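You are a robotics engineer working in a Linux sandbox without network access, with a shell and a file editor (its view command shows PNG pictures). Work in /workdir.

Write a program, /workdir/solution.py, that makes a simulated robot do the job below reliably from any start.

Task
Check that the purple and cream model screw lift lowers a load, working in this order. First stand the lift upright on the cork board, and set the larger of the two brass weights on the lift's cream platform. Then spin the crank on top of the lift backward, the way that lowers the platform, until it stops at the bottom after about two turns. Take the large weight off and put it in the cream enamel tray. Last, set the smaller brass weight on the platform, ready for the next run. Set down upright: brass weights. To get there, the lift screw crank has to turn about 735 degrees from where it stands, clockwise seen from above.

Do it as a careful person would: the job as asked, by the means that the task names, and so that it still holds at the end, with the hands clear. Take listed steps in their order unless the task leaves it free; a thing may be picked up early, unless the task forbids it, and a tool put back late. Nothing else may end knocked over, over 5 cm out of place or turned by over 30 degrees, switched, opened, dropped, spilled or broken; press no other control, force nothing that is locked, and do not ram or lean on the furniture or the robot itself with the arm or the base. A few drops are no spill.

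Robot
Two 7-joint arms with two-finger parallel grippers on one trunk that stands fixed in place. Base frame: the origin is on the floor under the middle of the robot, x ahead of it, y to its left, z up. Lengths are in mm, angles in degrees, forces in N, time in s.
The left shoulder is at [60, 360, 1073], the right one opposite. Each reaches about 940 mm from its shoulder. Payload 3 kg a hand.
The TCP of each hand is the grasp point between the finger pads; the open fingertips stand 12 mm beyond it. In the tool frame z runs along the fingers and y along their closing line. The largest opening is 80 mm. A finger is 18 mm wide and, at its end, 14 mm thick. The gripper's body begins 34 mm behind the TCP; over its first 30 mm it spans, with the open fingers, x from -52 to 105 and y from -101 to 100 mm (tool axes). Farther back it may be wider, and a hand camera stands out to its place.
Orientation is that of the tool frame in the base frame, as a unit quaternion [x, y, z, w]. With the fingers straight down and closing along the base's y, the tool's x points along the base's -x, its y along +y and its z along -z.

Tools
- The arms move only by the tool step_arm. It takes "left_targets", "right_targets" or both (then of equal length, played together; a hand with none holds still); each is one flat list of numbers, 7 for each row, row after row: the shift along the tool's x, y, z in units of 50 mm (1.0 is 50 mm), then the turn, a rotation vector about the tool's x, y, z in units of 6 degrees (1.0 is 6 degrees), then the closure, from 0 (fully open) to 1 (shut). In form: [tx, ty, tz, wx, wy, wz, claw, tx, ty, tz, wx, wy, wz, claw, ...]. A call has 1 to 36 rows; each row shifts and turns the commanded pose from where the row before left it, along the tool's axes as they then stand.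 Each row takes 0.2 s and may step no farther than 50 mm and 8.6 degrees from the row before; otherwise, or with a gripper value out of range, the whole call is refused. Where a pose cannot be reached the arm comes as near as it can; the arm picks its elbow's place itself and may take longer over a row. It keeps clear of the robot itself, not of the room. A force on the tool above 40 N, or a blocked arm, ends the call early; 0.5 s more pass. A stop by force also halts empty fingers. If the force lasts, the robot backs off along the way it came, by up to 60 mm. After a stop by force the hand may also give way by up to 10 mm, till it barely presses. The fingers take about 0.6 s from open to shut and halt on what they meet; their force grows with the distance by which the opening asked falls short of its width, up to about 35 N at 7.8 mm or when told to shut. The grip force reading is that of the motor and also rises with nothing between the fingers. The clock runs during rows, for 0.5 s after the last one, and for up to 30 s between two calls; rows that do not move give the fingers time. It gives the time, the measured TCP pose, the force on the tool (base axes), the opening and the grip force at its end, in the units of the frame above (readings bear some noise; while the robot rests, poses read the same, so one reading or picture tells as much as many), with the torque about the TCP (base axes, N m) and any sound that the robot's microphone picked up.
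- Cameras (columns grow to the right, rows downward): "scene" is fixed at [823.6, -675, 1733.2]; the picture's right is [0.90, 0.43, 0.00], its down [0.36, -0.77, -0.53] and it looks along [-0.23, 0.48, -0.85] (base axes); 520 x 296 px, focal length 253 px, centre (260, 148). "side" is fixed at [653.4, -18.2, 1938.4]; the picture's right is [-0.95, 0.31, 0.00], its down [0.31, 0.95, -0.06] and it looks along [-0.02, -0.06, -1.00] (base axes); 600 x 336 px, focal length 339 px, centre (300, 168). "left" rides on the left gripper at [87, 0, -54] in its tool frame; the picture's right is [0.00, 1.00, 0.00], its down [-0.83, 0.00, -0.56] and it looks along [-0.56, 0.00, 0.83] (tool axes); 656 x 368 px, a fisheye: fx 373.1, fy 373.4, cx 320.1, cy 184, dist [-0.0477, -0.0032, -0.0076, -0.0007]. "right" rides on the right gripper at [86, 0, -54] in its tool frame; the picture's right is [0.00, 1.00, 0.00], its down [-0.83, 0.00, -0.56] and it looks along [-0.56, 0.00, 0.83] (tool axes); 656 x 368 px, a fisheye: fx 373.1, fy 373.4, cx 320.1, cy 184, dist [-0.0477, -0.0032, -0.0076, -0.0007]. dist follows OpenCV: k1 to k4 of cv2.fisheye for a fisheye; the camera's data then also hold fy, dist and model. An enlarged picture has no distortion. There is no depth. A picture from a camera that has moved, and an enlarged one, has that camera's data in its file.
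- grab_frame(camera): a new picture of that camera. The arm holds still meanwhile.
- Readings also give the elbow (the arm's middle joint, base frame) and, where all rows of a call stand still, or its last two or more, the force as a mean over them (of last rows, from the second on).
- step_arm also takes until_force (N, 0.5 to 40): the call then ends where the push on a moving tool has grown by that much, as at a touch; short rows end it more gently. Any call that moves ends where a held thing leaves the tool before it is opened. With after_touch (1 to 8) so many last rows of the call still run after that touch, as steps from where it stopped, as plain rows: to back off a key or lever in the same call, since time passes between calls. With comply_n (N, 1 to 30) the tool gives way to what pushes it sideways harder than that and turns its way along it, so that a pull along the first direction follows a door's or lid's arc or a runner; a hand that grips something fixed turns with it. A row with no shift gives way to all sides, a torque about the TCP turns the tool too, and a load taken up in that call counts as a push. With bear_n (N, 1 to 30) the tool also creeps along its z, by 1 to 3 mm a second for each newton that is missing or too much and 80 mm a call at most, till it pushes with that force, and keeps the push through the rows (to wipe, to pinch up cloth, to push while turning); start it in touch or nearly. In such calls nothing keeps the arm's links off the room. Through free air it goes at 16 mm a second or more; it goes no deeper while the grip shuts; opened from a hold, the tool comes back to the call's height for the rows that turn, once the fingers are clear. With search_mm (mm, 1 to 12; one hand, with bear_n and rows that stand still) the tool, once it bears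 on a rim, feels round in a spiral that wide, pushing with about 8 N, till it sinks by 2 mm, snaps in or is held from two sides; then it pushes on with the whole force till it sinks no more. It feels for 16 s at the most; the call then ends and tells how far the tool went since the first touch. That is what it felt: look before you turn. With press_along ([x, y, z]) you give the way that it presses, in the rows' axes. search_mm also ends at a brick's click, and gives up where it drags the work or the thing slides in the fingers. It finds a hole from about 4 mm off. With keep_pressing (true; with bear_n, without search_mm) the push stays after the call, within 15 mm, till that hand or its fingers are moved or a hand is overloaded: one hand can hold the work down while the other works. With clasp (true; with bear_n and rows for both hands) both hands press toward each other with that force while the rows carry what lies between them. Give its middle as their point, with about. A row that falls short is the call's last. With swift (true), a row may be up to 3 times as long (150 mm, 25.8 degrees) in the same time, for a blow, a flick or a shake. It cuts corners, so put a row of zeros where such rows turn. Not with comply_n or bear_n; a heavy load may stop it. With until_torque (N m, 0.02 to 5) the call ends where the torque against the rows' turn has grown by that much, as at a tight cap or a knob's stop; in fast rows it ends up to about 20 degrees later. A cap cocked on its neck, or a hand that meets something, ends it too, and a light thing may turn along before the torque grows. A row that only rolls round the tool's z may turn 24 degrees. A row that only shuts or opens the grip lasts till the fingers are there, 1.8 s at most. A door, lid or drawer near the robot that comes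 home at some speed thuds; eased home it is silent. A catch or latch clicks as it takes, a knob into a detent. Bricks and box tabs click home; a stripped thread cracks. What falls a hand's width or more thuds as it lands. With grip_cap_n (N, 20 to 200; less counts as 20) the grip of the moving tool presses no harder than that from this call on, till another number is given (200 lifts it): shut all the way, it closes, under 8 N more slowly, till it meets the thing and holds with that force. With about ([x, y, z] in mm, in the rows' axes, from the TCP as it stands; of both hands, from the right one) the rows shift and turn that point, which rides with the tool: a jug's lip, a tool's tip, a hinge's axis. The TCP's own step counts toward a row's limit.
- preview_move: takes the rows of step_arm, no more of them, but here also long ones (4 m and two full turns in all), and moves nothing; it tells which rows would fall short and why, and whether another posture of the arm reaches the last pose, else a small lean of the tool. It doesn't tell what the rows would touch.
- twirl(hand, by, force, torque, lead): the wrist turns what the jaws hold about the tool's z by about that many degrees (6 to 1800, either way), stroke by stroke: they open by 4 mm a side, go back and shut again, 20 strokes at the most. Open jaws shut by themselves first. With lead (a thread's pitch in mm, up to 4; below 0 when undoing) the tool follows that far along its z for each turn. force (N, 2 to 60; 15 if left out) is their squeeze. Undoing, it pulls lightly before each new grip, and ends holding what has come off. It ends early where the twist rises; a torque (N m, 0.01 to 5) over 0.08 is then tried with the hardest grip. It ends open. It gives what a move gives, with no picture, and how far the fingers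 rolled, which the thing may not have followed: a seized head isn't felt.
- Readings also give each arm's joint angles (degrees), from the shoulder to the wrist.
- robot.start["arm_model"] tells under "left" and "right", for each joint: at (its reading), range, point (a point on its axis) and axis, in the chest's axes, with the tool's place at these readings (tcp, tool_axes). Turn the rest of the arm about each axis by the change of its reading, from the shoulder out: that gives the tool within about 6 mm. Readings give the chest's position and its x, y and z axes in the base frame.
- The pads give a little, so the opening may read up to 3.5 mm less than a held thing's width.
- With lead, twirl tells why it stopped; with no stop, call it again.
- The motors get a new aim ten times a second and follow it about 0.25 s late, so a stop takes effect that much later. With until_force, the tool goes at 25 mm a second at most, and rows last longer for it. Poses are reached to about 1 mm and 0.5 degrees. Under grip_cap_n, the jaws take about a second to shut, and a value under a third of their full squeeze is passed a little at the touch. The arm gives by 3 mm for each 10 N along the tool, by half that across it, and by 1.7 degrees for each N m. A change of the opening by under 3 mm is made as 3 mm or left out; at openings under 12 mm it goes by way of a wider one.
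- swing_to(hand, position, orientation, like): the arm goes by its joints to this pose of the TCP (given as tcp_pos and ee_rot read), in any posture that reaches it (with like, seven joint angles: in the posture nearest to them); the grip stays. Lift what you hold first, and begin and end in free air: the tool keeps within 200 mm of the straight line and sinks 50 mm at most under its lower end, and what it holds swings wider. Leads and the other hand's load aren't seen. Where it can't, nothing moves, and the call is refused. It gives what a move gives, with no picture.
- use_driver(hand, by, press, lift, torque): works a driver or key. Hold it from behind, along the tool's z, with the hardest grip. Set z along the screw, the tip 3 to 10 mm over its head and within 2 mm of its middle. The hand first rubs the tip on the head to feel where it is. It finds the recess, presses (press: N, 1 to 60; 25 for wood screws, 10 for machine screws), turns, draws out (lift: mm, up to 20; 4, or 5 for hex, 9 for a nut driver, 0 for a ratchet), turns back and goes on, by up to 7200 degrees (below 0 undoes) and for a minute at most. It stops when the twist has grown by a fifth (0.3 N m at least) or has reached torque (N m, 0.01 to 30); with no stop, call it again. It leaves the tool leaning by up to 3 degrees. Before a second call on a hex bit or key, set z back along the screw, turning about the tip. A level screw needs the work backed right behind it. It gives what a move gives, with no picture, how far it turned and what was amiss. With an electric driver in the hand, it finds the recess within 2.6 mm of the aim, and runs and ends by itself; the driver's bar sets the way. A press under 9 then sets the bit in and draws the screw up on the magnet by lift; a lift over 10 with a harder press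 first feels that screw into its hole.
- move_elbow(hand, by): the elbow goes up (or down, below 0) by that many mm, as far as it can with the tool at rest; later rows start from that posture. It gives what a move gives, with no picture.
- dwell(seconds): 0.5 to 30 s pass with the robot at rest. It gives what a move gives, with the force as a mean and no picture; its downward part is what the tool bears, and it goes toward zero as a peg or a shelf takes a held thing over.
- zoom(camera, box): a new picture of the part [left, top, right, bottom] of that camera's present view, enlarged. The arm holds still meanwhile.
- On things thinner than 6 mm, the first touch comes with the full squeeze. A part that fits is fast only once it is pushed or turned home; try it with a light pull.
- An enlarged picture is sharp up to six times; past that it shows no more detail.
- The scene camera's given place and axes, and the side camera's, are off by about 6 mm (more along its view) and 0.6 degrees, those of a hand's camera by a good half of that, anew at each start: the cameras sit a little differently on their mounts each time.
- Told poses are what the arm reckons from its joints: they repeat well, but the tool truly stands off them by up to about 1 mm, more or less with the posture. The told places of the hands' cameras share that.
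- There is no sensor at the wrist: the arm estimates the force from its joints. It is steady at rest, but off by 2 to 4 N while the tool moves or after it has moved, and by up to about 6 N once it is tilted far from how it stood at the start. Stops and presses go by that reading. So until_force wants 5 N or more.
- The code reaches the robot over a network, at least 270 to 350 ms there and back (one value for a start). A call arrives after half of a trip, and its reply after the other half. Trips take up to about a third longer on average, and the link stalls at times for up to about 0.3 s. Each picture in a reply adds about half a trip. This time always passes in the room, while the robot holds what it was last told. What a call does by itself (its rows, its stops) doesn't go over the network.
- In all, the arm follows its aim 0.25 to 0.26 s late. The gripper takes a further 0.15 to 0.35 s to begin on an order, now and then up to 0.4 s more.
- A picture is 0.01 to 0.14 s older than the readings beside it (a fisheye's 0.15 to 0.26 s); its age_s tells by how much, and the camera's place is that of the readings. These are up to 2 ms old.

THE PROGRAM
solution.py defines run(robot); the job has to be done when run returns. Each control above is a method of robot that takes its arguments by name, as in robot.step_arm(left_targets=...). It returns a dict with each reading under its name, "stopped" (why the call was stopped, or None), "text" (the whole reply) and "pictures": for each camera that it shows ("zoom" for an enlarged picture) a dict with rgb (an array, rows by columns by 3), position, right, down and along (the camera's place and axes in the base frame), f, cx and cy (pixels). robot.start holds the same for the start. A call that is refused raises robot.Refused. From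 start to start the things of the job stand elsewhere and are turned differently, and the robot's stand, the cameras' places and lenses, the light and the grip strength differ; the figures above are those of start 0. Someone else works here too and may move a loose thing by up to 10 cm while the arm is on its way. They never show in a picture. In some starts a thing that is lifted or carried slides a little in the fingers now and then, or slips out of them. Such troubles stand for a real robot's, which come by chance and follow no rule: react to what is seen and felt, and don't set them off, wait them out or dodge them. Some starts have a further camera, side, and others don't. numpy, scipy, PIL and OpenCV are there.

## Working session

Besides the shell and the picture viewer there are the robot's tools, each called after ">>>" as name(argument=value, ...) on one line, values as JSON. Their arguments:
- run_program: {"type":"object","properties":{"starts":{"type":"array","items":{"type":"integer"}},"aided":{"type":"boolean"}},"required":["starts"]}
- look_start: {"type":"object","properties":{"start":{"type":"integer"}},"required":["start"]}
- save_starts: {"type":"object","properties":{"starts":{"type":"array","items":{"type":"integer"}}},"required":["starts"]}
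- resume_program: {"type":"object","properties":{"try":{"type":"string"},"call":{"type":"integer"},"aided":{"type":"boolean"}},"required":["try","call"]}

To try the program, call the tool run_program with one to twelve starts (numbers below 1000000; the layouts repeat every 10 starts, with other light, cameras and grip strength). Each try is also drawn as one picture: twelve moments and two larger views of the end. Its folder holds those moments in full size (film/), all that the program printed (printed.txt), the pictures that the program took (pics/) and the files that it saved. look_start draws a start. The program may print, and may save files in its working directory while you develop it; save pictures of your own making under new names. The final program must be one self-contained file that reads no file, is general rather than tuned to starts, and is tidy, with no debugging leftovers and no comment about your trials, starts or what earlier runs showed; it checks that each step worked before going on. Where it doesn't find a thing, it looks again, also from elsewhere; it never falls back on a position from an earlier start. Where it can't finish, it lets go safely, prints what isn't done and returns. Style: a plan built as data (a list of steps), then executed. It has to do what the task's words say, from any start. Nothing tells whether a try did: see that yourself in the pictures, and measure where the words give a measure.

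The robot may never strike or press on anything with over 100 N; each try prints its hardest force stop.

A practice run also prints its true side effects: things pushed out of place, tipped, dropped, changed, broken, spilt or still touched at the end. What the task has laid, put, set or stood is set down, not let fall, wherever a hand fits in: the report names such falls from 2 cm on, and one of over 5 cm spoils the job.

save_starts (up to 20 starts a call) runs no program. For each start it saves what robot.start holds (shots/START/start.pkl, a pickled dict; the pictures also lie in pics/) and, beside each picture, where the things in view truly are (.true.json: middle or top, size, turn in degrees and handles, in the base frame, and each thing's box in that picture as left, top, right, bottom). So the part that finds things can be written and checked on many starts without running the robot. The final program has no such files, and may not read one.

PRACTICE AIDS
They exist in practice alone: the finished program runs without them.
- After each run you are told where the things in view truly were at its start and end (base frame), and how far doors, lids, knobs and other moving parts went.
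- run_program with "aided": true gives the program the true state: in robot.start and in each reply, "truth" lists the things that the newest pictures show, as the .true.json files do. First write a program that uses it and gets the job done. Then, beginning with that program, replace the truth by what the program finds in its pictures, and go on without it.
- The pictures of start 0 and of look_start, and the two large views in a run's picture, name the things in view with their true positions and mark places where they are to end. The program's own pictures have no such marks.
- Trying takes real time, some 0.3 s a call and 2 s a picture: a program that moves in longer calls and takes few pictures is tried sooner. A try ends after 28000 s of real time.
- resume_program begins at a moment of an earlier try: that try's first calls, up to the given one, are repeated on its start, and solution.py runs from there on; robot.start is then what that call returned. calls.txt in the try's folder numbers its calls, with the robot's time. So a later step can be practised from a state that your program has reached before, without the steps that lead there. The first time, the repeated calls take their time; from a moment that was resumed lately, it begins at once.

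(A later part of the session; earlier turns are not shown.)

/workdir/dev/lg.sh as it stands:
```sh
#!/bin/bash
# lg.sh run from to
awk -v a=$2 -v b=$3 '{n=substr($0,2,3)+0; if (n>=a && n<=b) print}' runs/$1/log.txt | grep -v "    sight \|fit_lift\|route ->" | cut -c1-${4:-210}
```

```bash
cd /workdir; cat dev/p3_arm.py dev/p4_scene.py
```

```text
# ---------------------------------------------------------------- hands

FULL_OPENING = 80.0
EASY_STRETCH, LONG_STRETCH, MOST_STRETCH = 640.0, 685.0, 712.0     # from shoulder to wrist
WRIST_BACK, WRIST_ASIDE = 207.0, 88.0   # the wrist's place behind the TCP and beside the tool's axis
IMPOSSIBLE = 100.0                      # a cost that rules a choice out

# Points on the hand in tool axes: its body, the box on it, the camera with its bracket, the wrist.
HAND_POINTS = np.vstack([
    grid([-20, 0, 20], np.linspace(-100, 100, 15), [-34]),
    grid([-30, 30], np.linspace(-100, 100, 11), [-64, -95]),
    grid([-52, -40], [-22, 0, 22], [-41, -60, -78]),
    [[x, y, z] for x, z in ((40, -38), (60, -41), (78, -44), (96, -46), (110, -66)) for y in (-24, 0, 24)],
    cylinder(90, -150, -100),
])
WRIST_POINTS = np.vstack([cylinder(110, -30, 0)[::3], [-55 * UP]])


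def finger_points(opening):
    """Points on each of the two fingers, in tool axes."""
    finger = np.array([[x, opening / 2 + part * thickness, z] for x in (-9, 0, 9) for part in (0, 0.5, 1)
                       for z, thickness in ((12, 14), (0, 17), (-15, 21), (-34, 27))])
    return finger, finger * [1, -1, 1]


class Hand:
    """One arm with its gripper and camera: its latest readings, its reach, its moves and its views."""

    def __init__(self, robot, side):
        self.robot, self.side = robot, side
        self.reading = robot.start
        model = robot.start["arm_model"][side]
        self.shoulder = np.add(robot.start["chest position"], model["point"][0])
        roll = np.sign(model["axis"][6][2]) * np.array(model["range"][6])
        self.roll_middle, self.roll_reach = roll.mean(), np.ptp(roll) / 2
        self.asked_opening = FULL_OPENING
        self.mount, self.calibrated = np.zeros(6), False
        picture = robot.start["pictures"][side]
        self.wood = wood_colour(picture["rgb"])
        in_tool = {name: np.array(picture[name]) @ self.axes for name in ("right", "down", "along")}
        in_tool["position"] = (picture["position"] - self.pose.at) @ self.axes
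        self.lens = View({**picture, **in_tool}, np.eye(3), self.mount, self.wood)

    def read(self, name):
        return self.reading[f"{self.side}_{name}"]

    @property
    def axes(self):
        return Rotation.from_quat(self.read("ee_rot")).as_matrix()

    @property
    def pose(self):
        axes = self.axes
        yaw = bearing(axes[:, 1]) - 90
        tilt = np.degrees(np.arctan2(axes[:, 2] @ heading(yaw), -axes[2, 2]))
        return self.unwound(Pose(vec(*self.read("tcp_pos")), yaw, float(tilt)))

    def on_own_side(self, pose):
        """A pose given for the left hand, mirrored for the right one."""
        sign = np.sign(self.shoulder[1])
        return Pose(pose.at * [1, sign, 1], pose.yaw * sign, pose.tilt)

    # Reach

    def azimuth(self, point):
        return bearing(point - self.shoulder)

    def roll(self, pose):
        """About how far the last joint stands from the middle of its range."""
        return wrap(pose.yaw - self.azimuth(pose.backed(WRIST_BACK).at) - self.roll_middle)

    def unwound(self, pose):
        """The same pose, with its yaw counted the way that the last joint can turn to it."""
        return pose._replace(yaw=wrap(pose.yaw, self.azimuth(pose.backed(WRIST_BACK).at) + self.roll_middle))

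    def wrist(self, pose, aside=WRIST_ASIDE):
        """The wrist's place, on the shoulder's side of the tool's axis."""
        along = pose.axes[:, 2]
        inward = np.cross(along, np.cross(self.shoulder - pose.at, along))
        return pose.at - WRIST_BACK * along + aside * inward / np.linalg.norm(inward)

    def stretch(self, pose):
        return float(np.linalg.norm(self.wrist(pose) - self.shoulder))

    def points(self, pose, opening):
        """Points on the fingers, the hand and the wrist in a pose."""
        wrist = [self.wrist(pose, aside) + WRIST_POINTS for aside in (0, WRIST_ASIDE)]
        return np.vstack([pose.world(np.vstack([HAND_POINTS, *finger_points(opening)])), *wrist])

    def strain(self, pose):
        """A cost for nearing the end of the arm's reach or of the wrist's roll."""
        stretch, room = self.stretch(pose), self.roll_reach - abs(self.roll(pose))
        if stretch > MOST_STRETCH or room < 20:
            return IMPOSSIBLE
        return 0.1 * max(0, stretch - EASY_STRETCH) + 0.3 * max(0, stretch - LONG_STRETCH) + 0.1 * max(0, 60 - room)

    # Moves

    def path(self, waypoints, step, turn):
        return between([self.pose, *map(self.unwound, waypoints)], step, turn)

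    def rows(self, poses):
        at, axes, rows = self.pose.at, self.axes, []
        for pose in poses:
            shift = (pose.at - at) @ axes / 50
            turn = Rotation.from_matrix(axes.T @ pose.axes).as_rotvec(degrees=True) / 6
            rows += [*shift, *turn, 1 - self.asked_opening / FULL_OPENING]
            at, axes = pose.at, pose.axes
        return {f"{self.side}_targets": [float(value) for value in rows]}

    def reaches(self, *waypoints):
        return "fall short" not in self.robot.preview_move(**self.rows(self.path(waypoints, 1000, 120)))["text"]

    def is_at(self, pose, tolerance):
        turn = np.degrees(Rotation.from_matrix(self.axes.T @ pose.axes).magnitude())
        return np.linalg.norm(self.pose.at - pose.at) < tolerance and turn < tolerance

    def move(self, *waypoints, step=40, turn=7.5, **options):
        """Goes through the waypoints, and tells why it was stopped, if it was."""
        poses = self.path(waypoints, step, turn)
        while poses:
            part, poses = poses[:36], poses[36:]
            self.reading = self.robot.step_arm(**self.rows(part), **options)
            if self.reading["stopped"]:
                return self.reading["stopped"]
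            if not self.is_at(part[-1], 8):
                return "out of reach"
            if poses:
                poses = self.path(poses[:1], step, turn) + poses[1:]
        return None

    def go(self, *waypoints, **options):
        stopped = self.move(*waypoints, **options)
        if not stopped and not self.is_at(waypoints[-1], 2):
            stopped = self.move(waypoints[-1], **options)
        if stopped:
            raise Setback(f"the {self.side} hand did not arrive ({stopped})")

    def way_over(self, pose, height):
        """Waypoints to a pose that cross the bench at no less than a height."""
        here = self.pose
        return [here.at_height(max(here.at[2], height)), pose.at_height(max(pose.at[2], height)), pose]

    def set_opening(self, opening):
        """Opens or shuts the fingers in place, and gives the opening that they came to."""
        self.asked_opening = min(opening, FULL_OPENING)
        rows = [0, 0, 0, 0, 0, 0, 1 - self.asked_opening / FULL_OPENING] * 3
        self.reading = self.robot.step_arm(**{f"{self.side}_targets": rows})
        return self.read("opening")

    def grips(self, least, most):
        return least - 4 < self.read("opening") < most + 2

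    def holds_something(self):
        return self.asked_opening == 0 and self.read("opening") > 3

    # Views

    def viewpoint(self, target, yaw, tilt, distance, height):
        """A pose, at no less than a height, that aims the camera at a target; tilted more if reach needs it."""
        position, axes = self.lens.camera()
        for tilt in np.arange(tilt, 40, 4):
            pose = Pose(target, yaw, tilt)
            offset, along = pose.axes @ position, pose.axes @ axes[:, 2]
            pose = pose.moved(-offset - along * max(distance, (target[2] - offset[2] - height) / along[2]))
            if self.stretch(pose) < LONG_STRETCH:
                break
        return pose

    def look(self, target=None, radius=0):
        """The camera's whole picture, or the surroundings of a target enlarged."""
        if target is None:
            picture = self.robot.grab_frame(camera=self.side)["pictures"][self.side]
        else:
            point = (target - self.pose.at) @ self.axes
            half = max(self.lens.focal[0] * radius / np.linalg.norm(point - self.lens.camera()[0]), 50)
            last = vec(*self.lens.seen.shape[::-1]) - 1
            middle = np.clip(self.lens.project(point), 0, last)
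            box = [int(edge) for side in (-half, half) for edge in np.clip(middle + side, 0, last)]
            picture = self.robot.zoom(camera=self.side, box=box)["pictures"]["zoom"]
        view = View(picture, self.axes, self.mount, self.wood)
        view.hide(self.pose.world(finger * [1.2, 1, 1.05]) for finger in finger_points(self.read("opening")))
        return view


# ---------------------------------------------------------------- what is known of the bench

CLUTTER_HEIGHT = 100.0
ROOM = 15.0     # the clearance that is wanted round hands and loads

TRAY_SOLIDS = [block(TRAY_SIZE, 0, TRAY_FLOOR),
               *(block((6, TRAY_SIZE[1]), 0, TRAY_RIM, x=side * (TRAY_SIZE[0] / 2 - 3)) for side in (-1, 1)),
               *(block((TRAY_SIZE[0], 6), 0, TRAY_RIM, y=side * (TRAY_SIZE[1] / 2 - 3)) for side in (-1, 1))]
BASE_SOLID = block(BASE_SIZE, 0, BASE_TOP)
MAST_SOLID = block(MAST_SIZE, BASE_TOP, MAST_TOP, y=MAST_Y)


class Scene:
    """Where the things were last seen."""

    def __init__(self):
        self.places = {}
        self.first_places = []  # the bench between these is taken to be free of other gear
        self.fallen = set()     # weights that lie on their side
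        self.crank = 0.0        # how far the crank is from its bottom stop
        self.clutter = None

    def appearance(self, thing):
        return thing.lying if thing in self.fallen else thing

    def platform(self):
        """The platform's place and solid."""
        lift = self.places[LIFT]
        return Place(lift.world([0, PLATFORM_Y, platform_height(self.crank)]), lift.yaw), block(PLATFORM_SIZE, -8, 0)

    def solids(self, thing):
        """A thing's blocks, each with its place."""
        place = self.places[thing]
        if thing is LIFT:
            crank = Place(place.world([0, MAST_Y, 0]), place.yaw + self.crank)
            return [(place, BASE_SOLID), self.platform(), (place, MAST_SOLID),
                    (crank, Box.around(CRANK_ARM)), (crank, Box.around(CRANK_KNOB))]
        return [(place, box) for box in (TRAY_SOLIDS if thing is TRAY else [self.appearance(thing).bounds])]

    def ground(self, thing, point):
        """The point on whatever would bear the thing there."""
        bearers = {BOARD: 1} if thing is LIFT else {BOARD: 1, TRAY: 1, LIFT: 2} if thing in WEIGHTS else {}
        tops = [place.at[2] + box.high[2] for other, count in bearers.items()
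                for place, box in self.solids(other)[:count] if box.margin(place.local(point)) > 0]
        return vec(point[0], point[1], max(tops, default=BENCH_HEIGHT))

    def distances(self, points, without=None):
        """How near the points come to each block of the things."""
        return np.array([box.distance(place.local(points)).min()
                         for thing in THINGS if thing is not without for place, box in self.solids(thing)])

    def crowding(self, points, without=None):
        """A cost for points that come near the things, or near the dark gear whose height isn't known."""
        distances = self.distances(points, without)
        cost = 0.5 * np.maximum(ROOM - distances, 0).sum() + IMPOSSIBLE * (distances.min() < 1.5)
        low = points[points[:, 2] < BENCH_HEIGHT + CLUTTER_HEIGHT, :2]
        if self.clutter is not None and len(low):
            cost += 0.4 * max(0, 2 * ROOM - self.clutter.query(low, distance_upper_bound=2 * ROOM)[0].min())
        return cost

    def in_sight(self, point, eye):
        """Whether the lift leaves the line from a point to an eye free."""
        line = point + np.arange(50, 300, 10)[:, None] * (eye - point) / np.linalg.norm(eye - point)
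        return all(box.distance(place.local(line)).min() > 25 for place, box in self.solids(LIFT))

    def board_margin(self, lift):
        """How far a lift at that place stays inside the board's edges."""
        return BOARD.bounds.margin(self.places[BOARD].local(lift.world(rectangle(*BASE_SIZE))))


# ---------------------------------------------------------------- choosing grips and routes

APPROACH = 110.0            # hands come and go along their fingers by this much
LIFT_OFF, SET_OFF = 22.0, 14.0
STROKE = 60.0
AWKWARD = 45.0

# Grips in the thing's frame. The lift is taken by the top of an upright, a weight round its body.
LIFT_GRIPS = [Pose(vec(end * 34, MAST_Y, LIFT_GRIP), yaw, tilt)
              for end in (-1, 1) for yaw in (0, 180) for tilt in range(-42, 43, 7)]
WEIGHT_GRIPS = [Pose(WEIGHT_GRIP * UP, 0, tilt) for tilt in (0, 14, 22, 27)]
PLATFORM_GRIP = WEIGHT_GRIPS[-1]

# For a lying weight: grips, and how far the hand then tilts it up. The bench leaves no room for a full
# quarter turn, so the weight settles on its foot by itself. The last grips only lay it down elsewhere.
RIGHTINGS = [([Pose(WEIGHT_GRIP * UP, yaw, tilt) for yaw, tilt in attitudes], raising) for attitudes, raising in (
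    ([(0, 31), (180, -46)], 77),
    ([(0, 31), (0, 18), (180, -33), (180, -46)], 64),
    (itertools.product(range(0, 360, 15), (0, 14, 27)), 0),
)]


class Choice(NamedTuple):
    cost: float
    place: Place


class Transfer(NamedTuple):
    """A way to move a thing: from the pose that takes it to the pose that puts it down."""
    cost: float
    hand: Hand
    grip: Pose
    take: Pose
    put: Pose


def foot_points(scene, thing):
    """Points in the lower part of a thing, in its own frame."""
    low, high = BASE_SOLID if thing is LIFT else scene.appearance(thing).bounds
    return Box(low + 3 * UP, high).points(14)


def approach_points(hand, pose, opening):
    """The room that a hand sweeps on its way down to a pose."""
    poses = [pose.backed(part * APPROACH) for part in (0, 0.2, 0.5, 1)]
    poses += [poses[-1].moved(rise * UP) for rise in (35, 70, 105)]
    return np.vstack([hand.points(pose, opening) for pose in poses])


def easiest(scene, hand, thing, grip, choices, as_goal):
    """The choice of place at which a hand takes or puts a thing with most ease."""
    opening = scene.appearance(thing).width_in(grip) + scene.appearance(thing).grip_play
    without = None if thing is LIFT and not as_goal else thing
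    rough = [Choice(cost + hand.strain(grip.on(place)), place) for cost, place in choices]
    best = Choice(IMPOSSIBLE, None)
    for cost, place in sorted(rough, key=lambda choice: choice.cost)[:60]:
        if cost >= best.cost:
            break
        points = approach_points(hand, grip.on(place), opening)
        if as_goal:
            points = np.vstack([points, place.world(foot_points(scene, thing))])
        cost += scene.crowding(points, without)
        if cost < best.cost:
            best = Choice(cost, place)
    return best


def transfers(scene, hand, thing, grips, sources, goals, raising=0):
    """For each grip that serves, the easiest way to move a thing from one of the sources to one of the goals."""
    found = []
    for grip in grips:
        last_grip = grip._replace(tilt=grip.tilt - raising * heading(grip.yaw)[0])
        source = easiest(scene, hand, thing, grip, sources, as_goal=False)
        goal = easiest(scene, hand, thing, last_grip, goals if source.place else [], as_goal=True)
        if goal.place:
            take, put = hand.unwound(grip.on(source.place)), hand.unwound(last_grip.on(goal.place))
            skew = 0.06 * abs(grip.tilt) + 6 * abs(heading(2 * grip.yaw)[1]) + 0.01 * abs(put.yaw - take.yaw)
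            found.append(Transfer(source.cost + goal.cost + skew, hand, grip, take, put))
    return sorted(found, key=lambda transfer: transfer.cost)


def any_turn(hand, point, span=120, step=12):
    """Places at a point, turned every way within the span; best the way that the arm points."""
    return [Choice(0.03 * abs(turn), Place(point, hand.azimuth(point) + turn)) for turn in range(-span, span + 1, step)]


def stopovers(scene, hand, thing, room, span):
    """Places on the free bench, roomy and near the thing, from which a hand can easily take it again."""
    here, costs = scene.places[thing].at, {}
    for a, b in itertools.combinations([here, *scene.first_places], 2):
        for part in np.linspace(0, 1, 9):
            spot = vec(*np.round((a + (b - a) * part)[:2] / 30) * 30, BENCH_HEIGHT)
            tightness = max(0, room - scene.distances(spot, thing).min())
            strain = hand.strain(Pose(spot, hand.azimuth(spot), 0))
            costs[tuple(spot)] = 0.02 * gap(spot, here) + 0.2 * tightness + 0.1 * strain
    return [Choice(costs[spot] + cost, place)
            for spot in sorted(costs, key=costs.get)[:6] for cost, place in any_turn(hand, vec(*spot), span)]


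def knob_grip(hand, lift):
    """The cost and the tilt with which a hand can work the crank all the way round.

    The strokes drag the lift the less, the more upright the hand is."""
    pivot = lift.world([0, MAST_Y, KNOB_GRIP])
    azimuth = hand.azimuth(pivot)
    for tilt in range(0, 51, 5):
        farthest = Pose(pivot + CRANK_RADIUS * heading(azimuth), azimuth + STROKE / 2, tilt)
        if hand.stretch(farthest) < EASY_STRETCH + 20 + tilt / 2:
            break
    return 0.1 * tilt + hand.strain(farthest), tilt


def work_cost(worker, lift):
    """How hard it is for a hand to load and crank a lift at that place."""
    platform = Place(lift.world([0, PLATFORM_Y, PLATFORM_LOWEST]), lift.yaw + 90)
    askew = wrap(platform.yaw - worker.azimuth(platform.at))
    return worker.strain(PLATFORM_GRIP.on(platform)) + knob_grip(worker, lift)[0] + 0.03 * abs(askew)


def ways_for_lift(scene, hand, worker):
    """Transfers onto the board, far from its edges and handy for the worker.

    Where those are awkward, ones that turn the lift for a better grip come before them."""
    lift, board, goals = scene.places[LIFT], scene.places[BOARD], []
    for x, y, turn in grid(range(-48, 49, 12), range(-36, 37, 12), range(-60, 61, 10)):
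        place = Place(board.world([x, y, BOARD_TOP]), worker.azimuth(board.at) + turn - 90)
        margin = scene.board_margin(place)
        if margin > 5:
            goals.append(Choice(work_cost(worker, place) + 0.025 * max(0, 32 - margin) ** 2, place))
    direct = transfers(scene, hand, LIFT, LIFT_GRIPS, [Choice(0, lift)], goals)
    well_turned = abs(wrap(lift.yaw - hand.azimuth(lift.at))) < 45
    yield [transfer for transfer in direct if well_turned or transfer.cost < AWKWARD]
    yield transfers(scene, hand, LIFT, LIFT_GRIPS, [Choice(0, lift)], stopovers(scene, hand, LIFT, room=120, span=36))
    yield direct


def ways_for_weight(scene, worker, helper, weight, goal):
    """Transfers to the goal; then ones that only stand the weight up, or bring it to a handier place."""
    place, fallen = scene.places[weight], weight in scene.fallen
    if not fallen:
        goals = any_turn(worker, goal, step=4)
        yield transfers(scene, worker, weight, WEIGHT_GRIPS, any_turn(worker, place.at), goals)
    for grips, raising in RIGHTINGS if fallen else [(WEIGHT_GRIPS, 0)]:
        goals = stopovers(scene, worker, weight, room=100, span=72 if fallen and not raising else 120)
        for hand in (worker, helper):
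            sources = [Choice(0, place)] if fallen else any_turn(hand, place.at)
            yield transfers(scene, hand, weight, grips, sources, goals, raising)


def route(scene, thing, transfer):
    """Waypoints that carry a thing low and clear of the others, from over its place to over its goal."""
    _, hand, grip, take, put = transfer
    foot, width = foot_points(scene, thing), scene.appearance(thing).width_in(grip)

    def waypoints(height, leave, enter, aside, turned):
        z = BENCH_HEIGHT + grip.at[2] + height
        first, last = take.at_height(max(z, take.at[2] + LIFT_OFF)), put.at_height(max(z, put.at[2] + SET_OFF))
        out, before = first.moved(-leave * heading(take.yaw)), last.moved(-enter * heading(put.yaw))
        start, end = out.at_height(z), before.at_height(z)
        centre = (start.carries(grip).at + end.carries(grip).at) / 2 + aside * heading(bearing(end.at - start.at) + 90)
        turn = start.toward(end, turned)
        middle = grip._replace(tilt=turn.tilt).on(Place(centre, turn.yaw - grip.yaw))
        return [first, out, start, middle, end, before, last]

    def cost(height, leave, enter, aside, turned):
        poses = between([take.moved(LIFT_OFF / 2 * UP), *waypoints(height, leave, enter, aside, turned)], 25, 12)
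        points = np.vstack([part for pose in poses
                            for part in (hand.points(pose, width), pose.carries(grip).world(foot))])
        detour = 0.01 * (leave + enter) + 0.02 * abs(aside) + abs(turned - 0.5)
        return scene.crowding(points, thing) + max(map(hand.strain, poses)) + (height / 20) ** 2 + detour

    heights, asides = (28, 40, 60), (0, -60, 60, -120, 120)
    if thing is LIFT:
        options = grid(heights, [0], [0], asides, (0.5, 0.1, 0.9))
    else:
        options = grid(heights, (0, 70), (0, 70), asides, [0.5])
    least, option = min(((cost(*option), option) for option in options), key=lambda pair: pair[0])
    return waypoints(*option) if least < IMPOSSIBLE else None
```

```bash
cd /workdir; cat dev/p5_job.py
```

```text
# ---------------------------------------------------------------- the job

CRUISE = 245.0      # over the bench: a height at which an empty hand passes over everything
TOUCH = 6.0
OVERRUN = 7.0

# Poses of the left hand, with heights over the bench; those of the right hand mirror them.
PARK = Pose(vec(480, 380, 340), 0, 0)
LOOKOUTS = [Pose(vec(545, 200, 410), 0, -5), Pose(vec(500, 20, 390), -20, -5),
            Pose(vec(480, 400, 390), 10, -8), Pose(vec(660, 230, 340), -10, 10)]


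class Job:
    """The checks and actions that the plan is made of. A check looks anew; an action builds on that look."""

    def __init__(self, robot):
        self.robot, self.scene = robot, Scene()
        self.left, self.right = Hand(robot, "left"), Hand(robot, "right")
        self.doubted = np.zeros(3)
        self.goal = None
        self.crank_overrun = False

    # Getting about

    def other(self, hand):
        return self.right if hand is self.left else self.left

    def station(self, hand, pose):
        return hand.on_own_side(pose).moved(BENCH_HEIGHT * UP)

    def travel(self, hand, pose, opening=FULL_OPENING):
        """Takes an empty hand over the bench to a pose, with the other one out of its way."""
        self.park(self.other(hand))
        hand.asked_opening = opening
        hand.go(*hand.way_over(pose, BENCH_HEIGHT + CRUISE))

    def park(self, hand):
        pose = self.station(hand, PARK)
        if not hand.is_at(pose, 20):
            hand.go(*hand.way_over(pose, BENCH_HEIGHT + CRUISE))

    def view_of(self, hand, target, radius, yaw, tilt, distance):
        self.travel(hand, hand.viewpoint(target, yaw, tilt, distance, BENCH_HEIGHT + CRUISE))
        return hand.look(target, radius)

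    # Finding the things

    def wide_views(self, first):
        for pose in LOOKOUTS:
            for hand in (first, self.other(first)):
                self.travel(hand, self.station(hand, pose))
                yield hand.look()

    def survey(self):
        """Gets the rough places of all things, and of the dark gear round them."""
        scene, views, best = self.scene, [], {}
        for view in self.wide_views(self.right):
            views.append(view)
            for thing in THINGS:
                best[thing] = best_of([best.get(thing, best_of([])), *search(view, thing, BENCH_HEIGHT)])
            scene.places = {thing: found.place for thing, found in best.items() if found.score > thing.least_score}
            if len(views) > 1 and self.all_found():
                break
        scene.first_places = [place.at for place in scene.places.values()]
        for view in views:
            self.hide_lift(view)
        clutter = np.vstack([dark_clutter(view, BENCH_HEIGHT + 10) for view in views])
        scene.clutter = KDTree(clutter[:, :2]) if len(clutter) else None

    def all_found(self):
        return len(self.scene.places) == len(THINGS)

    def hide_lift(self, view):
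        if LIFT in self.scene.places:
            view.hide(place.world(Box(low - 6, high + 6).points(200)) for place, (low, high) in self.scene.solids(LIFT))

    def guesses(self, hand, thing):
        """Where a thing may be: where it was last seen, then what wide views from all over suggest."""
        yield self.scene.places[thing].at
        for view in self.wide_views(hand):
            if thing is BOARD:
                self.hide_lift(view)
            for found in search(view, thing, BENCH_HEIGHT)[:2]:
                if found.score > thing.least_score - 0.1:
                    yield found.place.at

    def find(self, hand, thing):
        """Measures a thing's place from close by."""
        measure = self.measure_lift if thing is LIFT else self.measure_weight if thing in WEIGHTS else self.measure_flat
        for near in self.guesses(hand, thing):
            if measure(hand, thing, self.scene.ground(thing, near)):
                return self.scene.places[thing]
        raise Setback(f"the {thing.name} is not to be seen")

    def measure_flat(self, hand, thing, near):
        view = self.view_of(hand, near, 260, hand.azimuth(near), -8, 400)
        self.hide_lift(view)
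        found = sight(view, thing, near, 110)
        if found.score > thing.least_score:
            self.scene.places[thing] = found.place
        return found.score > thing.least_score

    def measure_lift(self, hand, thing, near):
        """Fits the holes of the lift's base. A hand's first fit, from three sides, calibrates its camera."""
        scene, azimuth = self.scene, hand.azimuth(near)
        front = azimuth + np.clip(wrap(scene.places[thing].yaw + 90 - azimuth), -30, 30)
        aspects = [] if hand.calibrated else [(azimuth + 55, 10), (azimuth - 55, 10)]
        aspects, sets = aspects + [(front, -12)], []
        for yaw, tilt in aspects:
            for _ in range(2):
                view = self.view_of(hand, near + 80 * UP, 150, yaw, tilt, 310)
                found = sight(view, thing, near, 110)
                shift, near = gap(found.place.at, near), scene.ground(thing, found.place.at)
                if found.score < thing.least_score:
                    return False
                if shift < 35:
                    break
            sets.append(base_holes(view, found.place))
        if min(len(holes) for _, holes, _ in sets) < 20:
            return False
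        place, mount, misfit = fit_lift(sets, found.place)
        if misfit > 1:
            return False
        hand.mount = view.mount = mount
        hand.calibrated = True
        scene.places[thing], scene.crank = place, crank_travel(view, place)
        return True

    def measure_weight(self, hand, weight, near):
        """Two views from different sides tell a weight's place, and whether it stands or lies."""
        scene, middle, azimuth = self.scene, near + 15 * UP, hand.azimuth(near)
        yaws = [azimuth + turn for turn in (-30, 30, -60, 60, -85, 85, 0)]
        yaws.sort(key=lambda yaw: not scene.in_sight(middle, middle + 250 * UP - 180 * heading(yaw)))
        views = [self.view_of(hand, middle, 70, yaw, 0, 300) for yaw in yaws[:2]]

        def agreed(thing):
            first, second = (sight(view, thing, near, 35) for view in views)
            at = scene.ground(weight, (first.place.at + second.place.at) / 2)
            if abs(at[2] - near[2]) > 2:
                first, second = (sight(view, thing, at, 35) for view in views)
            turn = wrap(second.place.yaw - first.place.yaw)
            discord = gap(first.place.at, second.place.at) / 80 + abs(turn) / 300
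            return Sighting((first.score + second.score) / 2 - discord,
                            Place((first.place.at + second.place.at) / 2, first.place.yaw + turn / 2))

        fits = {thing: agreed(thing) for each in WEIGHTS for thing in (each, each.lying)}
        best = best_of(fits[thing] for thing in (weight, weight.lying))
        rivals = [fit.score for fit in fits.values() if gap(fit.place.at, best.place.at) < 15]
        if best.score < max(weight.least_score, *rivals):
            return False
        scene.places[weight] = best.place
        scene.fallen = scene.fallen - {weight} | ({weight} if best is fits[weight.lying] else set())
        return True

    # Carrying things

    def confirm(self, hand, thing, place):
        """Makes sure that a thing is still where the hand is heading.

        A place that was in doubt before, and has been measured again since, is trusted."""
        shifts = grid(range(-24, 25, 6), range(-24, 25, 6), [0])
        found = sight_shifted(hand.look(), self.scene.appearance(thing), place, shifts, 0.01)
        moved = found.score < thing.least_score - 0.05 or gap(found.place.at, place.at) > 9
        if moved and gap(place.at, self.doubted) > 4:
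            self.doubted = place.at
            raise Setback(f"the {thing.name} is no longer where it was")

    def sag(self, hand, thing, grip):
        """How far a held thing has slid down in the fingers, as long as it hasn't been tilted up."""
        if not hand.holds_something():
            raise Setback(f"the {thing.name} has slipped out of the fingers")
        if abs(hand.pose.tilt - grip.tilt) > 5:
            return 0.0
        place, shifts = hand.pose.carries(grip), grid([0], [0], range(-30, 5, 2))
        found = sight_shifted(hand.look(), self.scene.appearance(thing), place, shifts, 0.004)
        return max(0.0, place.at[2] - found.place.at[2])

    def take(self, thing, transfer):
        """Closes in on a thing by stages, grips it, and lifts it a little."""
        _, hand, grip, pose, _ = transfer
        shape = self.scene.appearance(thing)
        self.travel(hand, pose.backed(APPROACH), shape.width_in(grip) + shape.grip_play)
        for distance in (APPROACH, 55, 0):
            if distance < APPROACH:
                hand.go(pose.backed(distance), step=14, until_force=10)
            self.confirm(hand, thing, pose.carries(grip))
        hand.set_opening(0)
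        if not hand.grips(shape.grip_width, shape.width_in(grip)):
            raise Setback(f"the fingers did not close on the {thing.name}")
        hand.go(pose.moved(LIFT_OFF * UP), step=8)
        if self.sag(hand, thing, grip) > 7:
            raise Setback(f"the {thing.name} has slid in the fingers")

    def set_down(self, hand, thing, grip, pose):
        """Lowers a load until it rests; not if it meets something else, or nothing."""
        for _ in range(3):
            if not hand.move(pose.moved(-8 * UP), step=2.5, until_force=TOUCH):
                break
            early = hand.pose.at[2] - pose.at[2]
            if early < 10 or early - self.sag(hand, thing, grip) < 10:
                return
        raise Setback(f"the {thing.name} did not come to rest where it should")

    def carry(self, thing, transfer, waypoints):
        """Takes a thing along a route, higher by as much as it slides. If that fails, it is brought back."""
        _, hand, grip, take, put = transfer
        self.take(thing, transfer)
        try:
            sag = 0.0
            for leg in (waypoints[:4], waypoints[4:6], waypoints[6:]):
                hand.go(*(pose.moved(sag * UP) for pose in leg), step=16, turn=5)
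                sag = self.sag(hand, thing, grip)
            self.set_down(hand, thing, grip, put)
        except Setback:
            hand.set_opening(0)
            if hand.holds_something():
                rise, path = self.sag(hand, thing, grip) * UP, between([take, *waypoints], 16, 5)
                here = np.argmin([np.linalg.norm(pose.at + rise - hand.pose.at) for pose in path])
                hand.move(*(pose.moved(rise) for pose in path[here::-1]))
            raise
        finally:
            self.scene.places[thing] = hand.pose.carries(grip)
        hand.set_opening(hand.read("opening") + 15)
        hand.go(hand.pose.backed(APPROACH), step=22)

    def carry_by_first(self, thing, ways):
        """Carries a thing by the first of the ways that has a clear route and that the arm can follow."""
        for transfer in itertools.chain.from_iterable(candidates[:6] for candidates in ways):
            _, hand, _, take, put = transfer
            waypoints = route(self.scene, thing, transfer)
            if waypoints:
                self.park(self.other(hand))
                way_in = hand.way_over(take.backed(APPROACH), BENCH_HEIGHT + CRUISE)
                if hand.reaches(*way_in, take, *waypoints, put, put.backed(APPROACH)):
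                    return self.carry(thing, transfer, waypoints)
        raise Setback(f"there is no way to carry the {thing.name}")

    def let_go(self):
        """Sets down whatever a hand holds, and draws the hands back from the things."""
        for hand in (self.left, self.right):
            if hand.asked_opening == 0:
                hand.set_opening(0)
            if hand.holds_something():
                hand.move(hand.pose.moved(-90 * UP), step=2.5, until_force=TOUCH)
                hand.set_opening(hand.read("opening") + 15)
            if hand.pose.at[2] < BENCH_HEIGHT + CRUISE - 10:
                hand.move(hand.pose.backed(APPROACH), step=22)

    # The lift's place

    def lift_is_on_board(self, overhang):
        hand = self.right if self.right.calibrated else self.left
        lift = self.find(hand, LIFT)
        self.find(hand, BOARD)
        return self.scene.board_margin(lift) > -overhang and work_cost(self.right, lift) < IMPOSSIBLE

    def put_lift_on_board(self, _overhang):
        self.carry_by_first(LIFT, ways_for_lift(self.scene, self.left, self.right))

    # The weights

    def platform_goal(self):
        """The platform's place, the part of it that a weight's middle may stand in, and the best spot."""
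        self.find(self.right, LIFT)
        place, _ = self.scene.platform()
        return place, PLATFORM_SIZE, place.world([0, -4, 0])

    def tray_goal(self):
        place = self.find(self.right, TRAY).moved(TRAY_FLOOR * UP)
        return place, TRAY_INSIDE, place.at

    def weight_stands_on(self, weight, goal):
        place, size, self.goal = goal(self)
        foot = place.local(self.find(self.right, weight).at)
        inside = block(size, 0, 0).margin(foot) > weight.grip_width / 2 - 3
        return inside and abs(foot[2]) < 3 and weight not in self.scene.fallen

    def put_weight(self, weight, _goal):
        self.carry_by_first(weight, ways_for_weight(self.scene, self.right, self.left, weight, self.goal))

    # The crank

    def crank_is_down(self):
        self.find(self.right, LIFT)
        return self.crank_overrun and self.scene.crank < 6

    def turn_crank(self):
        """Some strokes clockwise; near the bottom a single one that runs a little past the stop.

        The knob doesn't spin, so the hand turns with it, lets go, and turns back."""
        scene, hand = self.scene, self.right
        lift, last = scene.places[LIFT], scene.crank < STROKE
        angle = max(scene.crank, 0) + OVERRUN if last else min(scene.crank - STROKE / 3, 4 * STROKE)
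        strokes = int(np.ceil(angle / (STROKE + OVERRUN)))
        stroke, pivot = angle / strokes, lift.world([0, MAST_Y, KNOB_GRIP])
        attitude = hand.azimuth(pivot) + stroke / 2, knob_grip(hand, lift)[1]
        for number in range(strokes):
            grip = Pose(pivot + CRANK_RADIUS * heading(lift.yaw + scene.crank - number * stroke), *attitude)
            if number == 0:
                self.travel(hand, grip.moved(45 * UP), 40)
                hand.go(grip, step=12, until_force=10)
            else:
                hand.go(grip)
            hand.set_opening(0)
            if not hand.grips(KNOB_WIDTH, KNOB_WIDTH):
                raise Setback("the fingers did not close on the crank's knob")
            grip = hand.pose
            stopped = hand.move(*(grip.turned(-part * stroke, pivot) for part in np.linspace(0.1, 1, 10)))
            if stopped:
                raise Setback(f"the crank's stroke was stopped ({stopped})")
            hand.set_opening(36)
        hand.go(hand.pose.moved(45 * UP), step=22)
        self.crank_overrun = last

    # Working through the plan

    def perform(self, step):
        """Checks and acts by turns until the step is seen to be done, and tells whether it is."""
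        for attempts_left in range(step.attempts, -1, -1):
            try:
                if step.is_done(self, *step.about):
                    return True
                if attempts_left:
                    step.act(self, *step.about)
            except (Setback, self.robot.Refused) as setback:
                print(f"Setback in '{step.name}': {setback}")
                self.let_go()
        return False

    def stand_clear(self):
        for hand in (self.left, self.right):
            hand.move(*hand.way_over(self.station(hand, PARK), BENCH_HEIGHT + CRUISE))


class Step(NamedTuple):
    name: str
    is_done: Callable
    act: Callable
    about: tuple = ()
    attempts: int = 10


PLAN = [
    Step("find the things", Job.all_found, Job.survey, attempts=2),
    Step("stand the lift on the cork board", Job.lift_is_on_board, Job.put_lift_on_board, (4,)),
    Step("set the large weight on the platform", Job.weight_stands_on, Job.put_weight, (LARGE, Job.platform_goal)),
    Step("crank the platform down to its stop", Job.crank_is_down, Job.turn_crank, attempts=14),
    Step("put the large weight in the tray", Job.weight_stands_on, Job.put_weight, (LARGE, Job.tray_goal)),
    Step("see that the lift is still on the board", Job.lift_is_on_board, Job.put_lift_on_board, (12,)),
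    Step("set the small weight on the platform", Job.weight_stands_on, Job.put_weight, (SMALL, Job.platform_goal)),
]


def run(robot):
    job = Job(robot)
    left_to_do = list(itertools.dropwhile(job.perform, PLAN))
    job.stand_clear()
    print("Not done: " + "; ".join(step.name for step in left_to_do) if left_to_do else "All steps are done.")
```

```bash
cd /workdir; for s in 100 102 104 107; do echo == $s; cat runs/008_start$s/printed.txt | cut -c1-200 | uniq -c; done; dev/lg.sh 008_start100 134 400 200 | head -90
```

```text
== 100
      1 Setback in 'stand the lift on the cork board': injected drop
      1 Setback in 'set the large weight on the platform': injected drop
      4 Setback in 'set the large weight on the platform': the right hand did not arrive (out of reach)
      1 Setback in 'set the large weight on the platform': the fingers did not close on the large weight
      1 Setback in 'set the large weight on the platform': the large weight is no longer where it was
      1 Setback in 'put the large weight in the tray': injected drop
      4 Setback in 'put the large weight in the tray': the right hand did not arrive (out of reach)
      3 Setback in 'put the large weight in the tray': the right hand did not arrive (stopped in row 4 (right hand): the arm was blocked (forearm on something outside); the commanded pose is now the measured 
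      1 Setback in 'put the large weight in the tray': the right hand did not arrive (stopped in row 4 (right hand): the arm was blocked; the commanded pose is now the measured one)
      1 Setback in 'put the large weight in the tray': the right hand did not arrive (stopped in row 4 (right hand): the arm was blocked (forearm on something outside); the commanded pose is now the measured 
      1 Not done: put the large weight in the tray; see that the lift is still on the board; set the small weight on the platform
== 102
      1 Setback in 'stand the lift on the cork board': the lift is no longer where it was
      1 Setback in 'stand the lift on the cork board': injected drop
      7 Setback in 'stand the lift on the cork board': the left hand did not arrive (out of reach)
      1 Setback in 'stand the lift on the cork board': the lift is not to be seen
      1 Setback in 'stand the lift on the cork board': the left hand did not arrive (out of reach)
      1 Not done: stand the lift on the cork board; set the large weight on the platform; crank the platform down to its stop; put the large weight in the tray; see that the lift is still on the board; set th
== 104
      1 Setback in 'stand the lift on the cork board': injected drop
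      1 Setback in 'stand the lift on the cork board': the lift is not to be seen
      1 Setback in 'set the large weight on the platform': injected drop
      5 Setback in 'set the large weight on the platform': the right hand did not arrive (out of reach)
      1 Setback in 'set the large weight on the platform': the large weight has slid in the fingers
      1 Setback in 'set the large weight on the platform': the large weight did not come to rest where it should
      2 Setback in 'set the large weight on the platform': the right hand did not arrive (out of reach)
      1 Not done: set the large weight on the platform; crank the platform down to its stop; put the large weight in the tray; see that the lift is still on the board; set the small weight on the platform
== 107
      1 Setback in 'stand the lift on the cork board': injected drop
      7 Setback in 'set the large weight on the platform': the right hand did not arrive (out of reach)
      1 Setback in 'set the large weight on the platform': the right hand did not arrive (stopped in row 9 (right hand): the arm was blocked; the commanded pose is now the measured one)
      2 Setback in 'set the large weight on the platform': the right hand did not arrive (out of reach)
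      1 Not done: set the large weight on the platform; crank the platform down to its stop; put the large weight in the tray; see that the lift is still on the board; set the small weight on the platform
[134  235.9]   crank_travel -> 735.00 
[134  235.9]   find  right lift -> ([ 675.5 -112.8  768.2] -20.9) 
[138  243.0]   find  right large weight -> ([ 653.9 -288.   760. ] -113.2) 
[138  243.0]   transfers -> [] 
[138  243.0]   transfers -> [] 
[138  243.0]   transfers -> [5.7] 
[139  243.0] carry  large weight T5.7 right g([ 0.  0. 18.] 180.0 -33.0) take([ 653.9 -288.   778. ] 66.8 -33.0) put([ 600. -360.  778.] 144.0 31.0) z806
[141  248.7]   confirm large weight(lying) 0.76 [0. 0. 0.]
[142  252.4]    arm right 4 {'until_force': 10} stop: - [666.0, -260.2, 823.9] F [-1.4, 0.7, 2.3] o 43.8 J [ 50  52 -41  94   6  65 -55] 
[143  252.4]   confirm large weight(lying) 0.80 [0. 0. 0.]
[144  256.2]    arm right 4 {'until_force': 10} stop: - [652.8, -288.6, 777.3] F [-1.6, 0.8, 1.1] o 43.8 J [ 48  54 -39  98   7  59 -55] 
[145  256.2]   confirm large weight(lying) 0.83 [0. 0. 0.]
[146  258.7]    arm right 3 {} stop: - [652.8, -288.5, 777.6] F [-1.9, 0.8, 1.1] o 31.5 J [ 48  54 -39  98   7  59 -55] 
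[147  260.1]    TRUTH large brass weight [654.0, -285.0, 776.0] -> [655.0, -285.0, 798.0] 156.0 tilt 90
[148  260.1]   sag large weight(lying) 0.91 [0. 0. 4.]
[149  264.0]    TRUTH large brass weight [655.0, -285.0, 798.0] -> [626.0, -319.0, 807.0] -150.0 tilt 58
[150  267.0]    TRUTH large brass weight [626.0, -319.0, 807.0] -> [597.0, -358.0, 809.0] -102.0 tilt 26
[152  271.3]    TRUTH large brass weight [598.0, -358.0, 809.0] -> [597.0, -358.0, 785.0] -102.0 tilt 26
[152  271.3]    arm right 15 {'until_force': 6.0} stop: stopped in row 12 (right hand): the force on the tool changed by as much as [599.6, -359.8, 782.1] F [-2.2, 0.6, 0.5] o 31.5 J [   0   39   -4  
[153  273.1]    TRUTH large brass weight [597.0, -358.0, 785.0] -> [608.0, -366.0, 780.0] -99.0 tilt 0
[156  279.4]   crank_travel -> 735.00 
[156  279.4]   find  right lift -> ([ 675.6 -112.7  768.6] -20.9) 
[160  287.0]   find  right large weight -> ([ 607.1 -366.   760. ] 0.0) 
[160  287.0]   transfers -> [11.4, 13.6] 
[161  287.0] carry  large weight T11.4 right g([ 0.  0. 18.] 0.0 27.0) take([ 607.1 -366.   778. ] -0.6 27.0) put([ 670.2 -127.   824.6] 68.9 27.0) z806
[163  293.7]   confirm large weight 0.85 [0. 0. 0.]
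[164  297.5]    arm right 4 {'until_force': 10} stop: - [582.2, -366.6, 827.0] F [-1.0, 1.3, 1.1] o 52.0 J [ -5  23   7 146  13 -16 -12] 
[165  297.5]   confirm large weight 0.82 [0. 0. 0.]
[166  301.2]    arm right 4 {'until_force': 10} stop: - [607.2, -365.2, 777.8] F [-2.9, -0.1, 1.8] o 52.0 J [ -6  34   7 139  12 -20 -12] 
[167  301.2]   confirm large weight 0.88 [0. 0. 0.]
[168  304.2]    arm right 3 {} stop: - [607.0, -365.3, 777.9] F [-2.7, 0.1, 1.7] o 31.5 J [ -6  34   7 139  12 -20 -12] 
[169  305.7]    TRUTH large brass weight [608.0, -365.0, 780.0] -> [608.0, -366.0, 802.0] -99.0 tilt 0
[170  305.7]   sag large weight 0.96 [0. 0. 2.]
[171  308.7]    TRUTH large brass weight [608.0, -366.0, 803.0] -> [627.0, -279.0, 809.0] -65.0 tilt 0
[172  308.7]   sag large weight 0.92 [0. 0. 0.]
[173  312.1]    TRUTH large brass weight [627.0, -279.0, 808.0] -> [644.0, -191.0, 841.0] -30.0 tilt 0
[174  312.1]   sag large weight 0.93 [0. 0. 2.]
[175  314.6]    TRUTH large brass weight [644.0, -192.0, 841.0] -> [671.0, -126.0, 841.0] -30.0 tilt 1
[176  314.6]   sag large weight 0.77 [0. 0. 0.]
[177  317.7]    TRUTH large brass weight [671.0, -126.0, 841.0] -> [671.0, -126.0, 826.0] -30.0 tilt 0
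[177  317.7]    arm right 9 {'until_force': 6.0} stop: stopped in row 9 (right hand): the force on the tool changed by as much as  [670.5, -127.3, 823.6] F [-2.9, -0.9, 1.0] o 31.5 J [-24  46  42 115 
[181  324.2]   crank_travel -> 733.00 
[181  324.2]   find  right lift -> ([ 675.4 -112.1  767.8] -20.9) 
[185  331.2]   find  right large weight -> ([ 669.8 -126.5  805.8] 0.0) 
[185  331.2] perform  [crank the platform down to its stop   [] 14]
[187  334.5]   crank_travel -> 734.50 
[187  334.5]   find  right lift -> ([ 675.3 -112.4  768.2] -20.9) 
[189  340.0]    arm right 4 {'until_force': 10} stop: - [722.3, -81.1, 939.6] F [0.0, -0.1, 2.2] o 40.0 J [ -8  46  43  82 -33  65 -14] 
[190  341.9]    arm right 3 {} stop: - [722.5, -81.0, 939.8] F [0.4, 1.5, 2.6] o 11.8 J [ -8  46  43  82 -33  65 -14] 
[191  344.7]    TRUTH crank 674.1
[194  351.0]    arm right 3 {} stop: - [701.5, -109.1, 941.0] F [0.0, 0.6, 1.4] o 11.8 J [-14  41  44  91 -32  61 -15] 
[195  353.9]    TRUTH crank 616.9
[198  360.0]    arm right 3 {} stop: - [668.1, -105.4, 940.0] F [-0.6, 0.4, -0.1] o 11.8 J [-16  36  46 100 -31  57 -13] 
[199  362.9]    TRUTH crank 558.5
[202  369.4]    arm right 3 {} stop: - [654.9, -74.0, 940.0] F [-1.7, 0.7, 0.5] o 11.8 J [-14  37  46  99 -31  58 -10] 
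[203  372.3]    TRUTH crank 501.6
[207  378.2]   crank_travel -> 498.00 
[207  378.2]   find  right lift -> ([ 677.6 -109.8  768.1] -22.9) 
[209  383.9]    arm right 4 {'until_force': 10} stop: - [678.3, -45.4, 940.0] F [-0.2, 1.2, 1.1] o 39.8 J [ -8  42  44  90 -32  61 -10] 
[210  385.7]    arm right 3 {} stop: - [678.2, -45.1, 940.1] F [-0.2, 2.1, 0.4] o 11.8 J [ -8  42  44  90 -32  61 -10] 
[211  388.5]    TRUTH crank 443.2
[214  394.7]    TRUTH crank 441.7
[214  394.7]    arm right 3 {} stop: - [711.6, -47.9, 940.1] F [-1.1, 0.3, 0.6] o 11.8 J [ -5  47  42  80 -33  65 -12] 
[215  397.6]    TRUTH model screw lift [679.0, -112.0, 839.0] -> [676.0, -112.0, 839.0] -22.0 tilt 0
[215  397.6]    TRUTH large brass weight [673.0, -125.0, 820.0] -> [671.0, -125.0, 818.0] -31.0 tilt 0
[215  397.6]    TRUTH crank 380.6
[218  403.7]    TRUTH crank 379.1
[218  403.7]    arm right 3 {} stop: - [725.8, -78.4, 940.0] F [-0.3, 0.0, 0.8] o 11.8 J [ -6  46  40  80 -31  65 -16] 
[219  406.6]    TRUTH crank 319.4
[222  412.8]    arm right 3 {} stop: - [706.3, -106.2, 939.8] F [-0.6, 0.6, 1.0] o 11.8 J [-12  42  42  89 -31  62 -16] 
[223  415.6]    TRUTH crank 259.8
[227  421.6]   crank_travel -> 260.50 
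[227  421.6]   find  right lift -> ([ 675.9 -108.7  767.7] -21.0) 
[229  427.5]    arm right 4 {'until_force': 10} stop: - [673.2, -104.2, 940.1] F [-1.2, 0.8, 0.9] o 39.8 J [-14  36  43  98 -29  57 -14] 
[230  430.3]    TRUTH crank 261.8
[230  430.3]    arm right 3 {} stop: - [673.0, -103.9, 940.1] F [0.6, -0.8, 0.7] o 11.8 J [-14  36  43  98 -29  57 -14] 
[231  433.2]    TRUTH crank 202.3
[234  439.5]    arm right 3 {} stop: - [655.0, -73.7, 939.9] F [-0.5, 1.5, 0.8] o 11.8 J [-12  36  45  99 -29  57 -11] 
[235  442.5]    TRUTH crank 144.2
[238  448.7]    arm right 3 {} stop: - [672.7, -44.9, 939.8] F [0.5, 0.4, 1.1] o 11.8 J [ -6  40  42  91 -30  60 -10] 
[239  451.5]    TRUTH model screw lift [678.0, -107.0, 839.0] -> [680.0, -111.0, 839.0] -23.0 tilt 0
[239  451.5]    TRUTH large brass weight [672.0, -120.0, 813.0] -> [674.0, -124.0, 812.0] -33.0 tilt 0
[239  451.5]    TRUTH crank 91.8
[242  457.7]    TRUTH crank 93.2
[242  457.7]    arm right 3 {} stop: - [706.2, -45.1, 940.4] F [-0.9, -0.3, 0.1] o 11.5 J [ -4  45  40  82 -31  64 -12] 
[243  460.6]    TRUTH model screw lift [680.0, -111.0, 839.0] -> [675.0, -114.0, 839.0] -22.0 tilt 0
[243  460.6]    TRUTH large brass weight [674.0, -124.0, 812.0] -> [670.0, -126.0, 811.0] -31.0 tilt 0
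[243  460.6]    TRUTH crank 31.2
[247  466.5]   crank_travel -> 31.00 
[247  466.5]   find  right lift -> ([ 674.8 -113.4  767.9] -22.2) 
```

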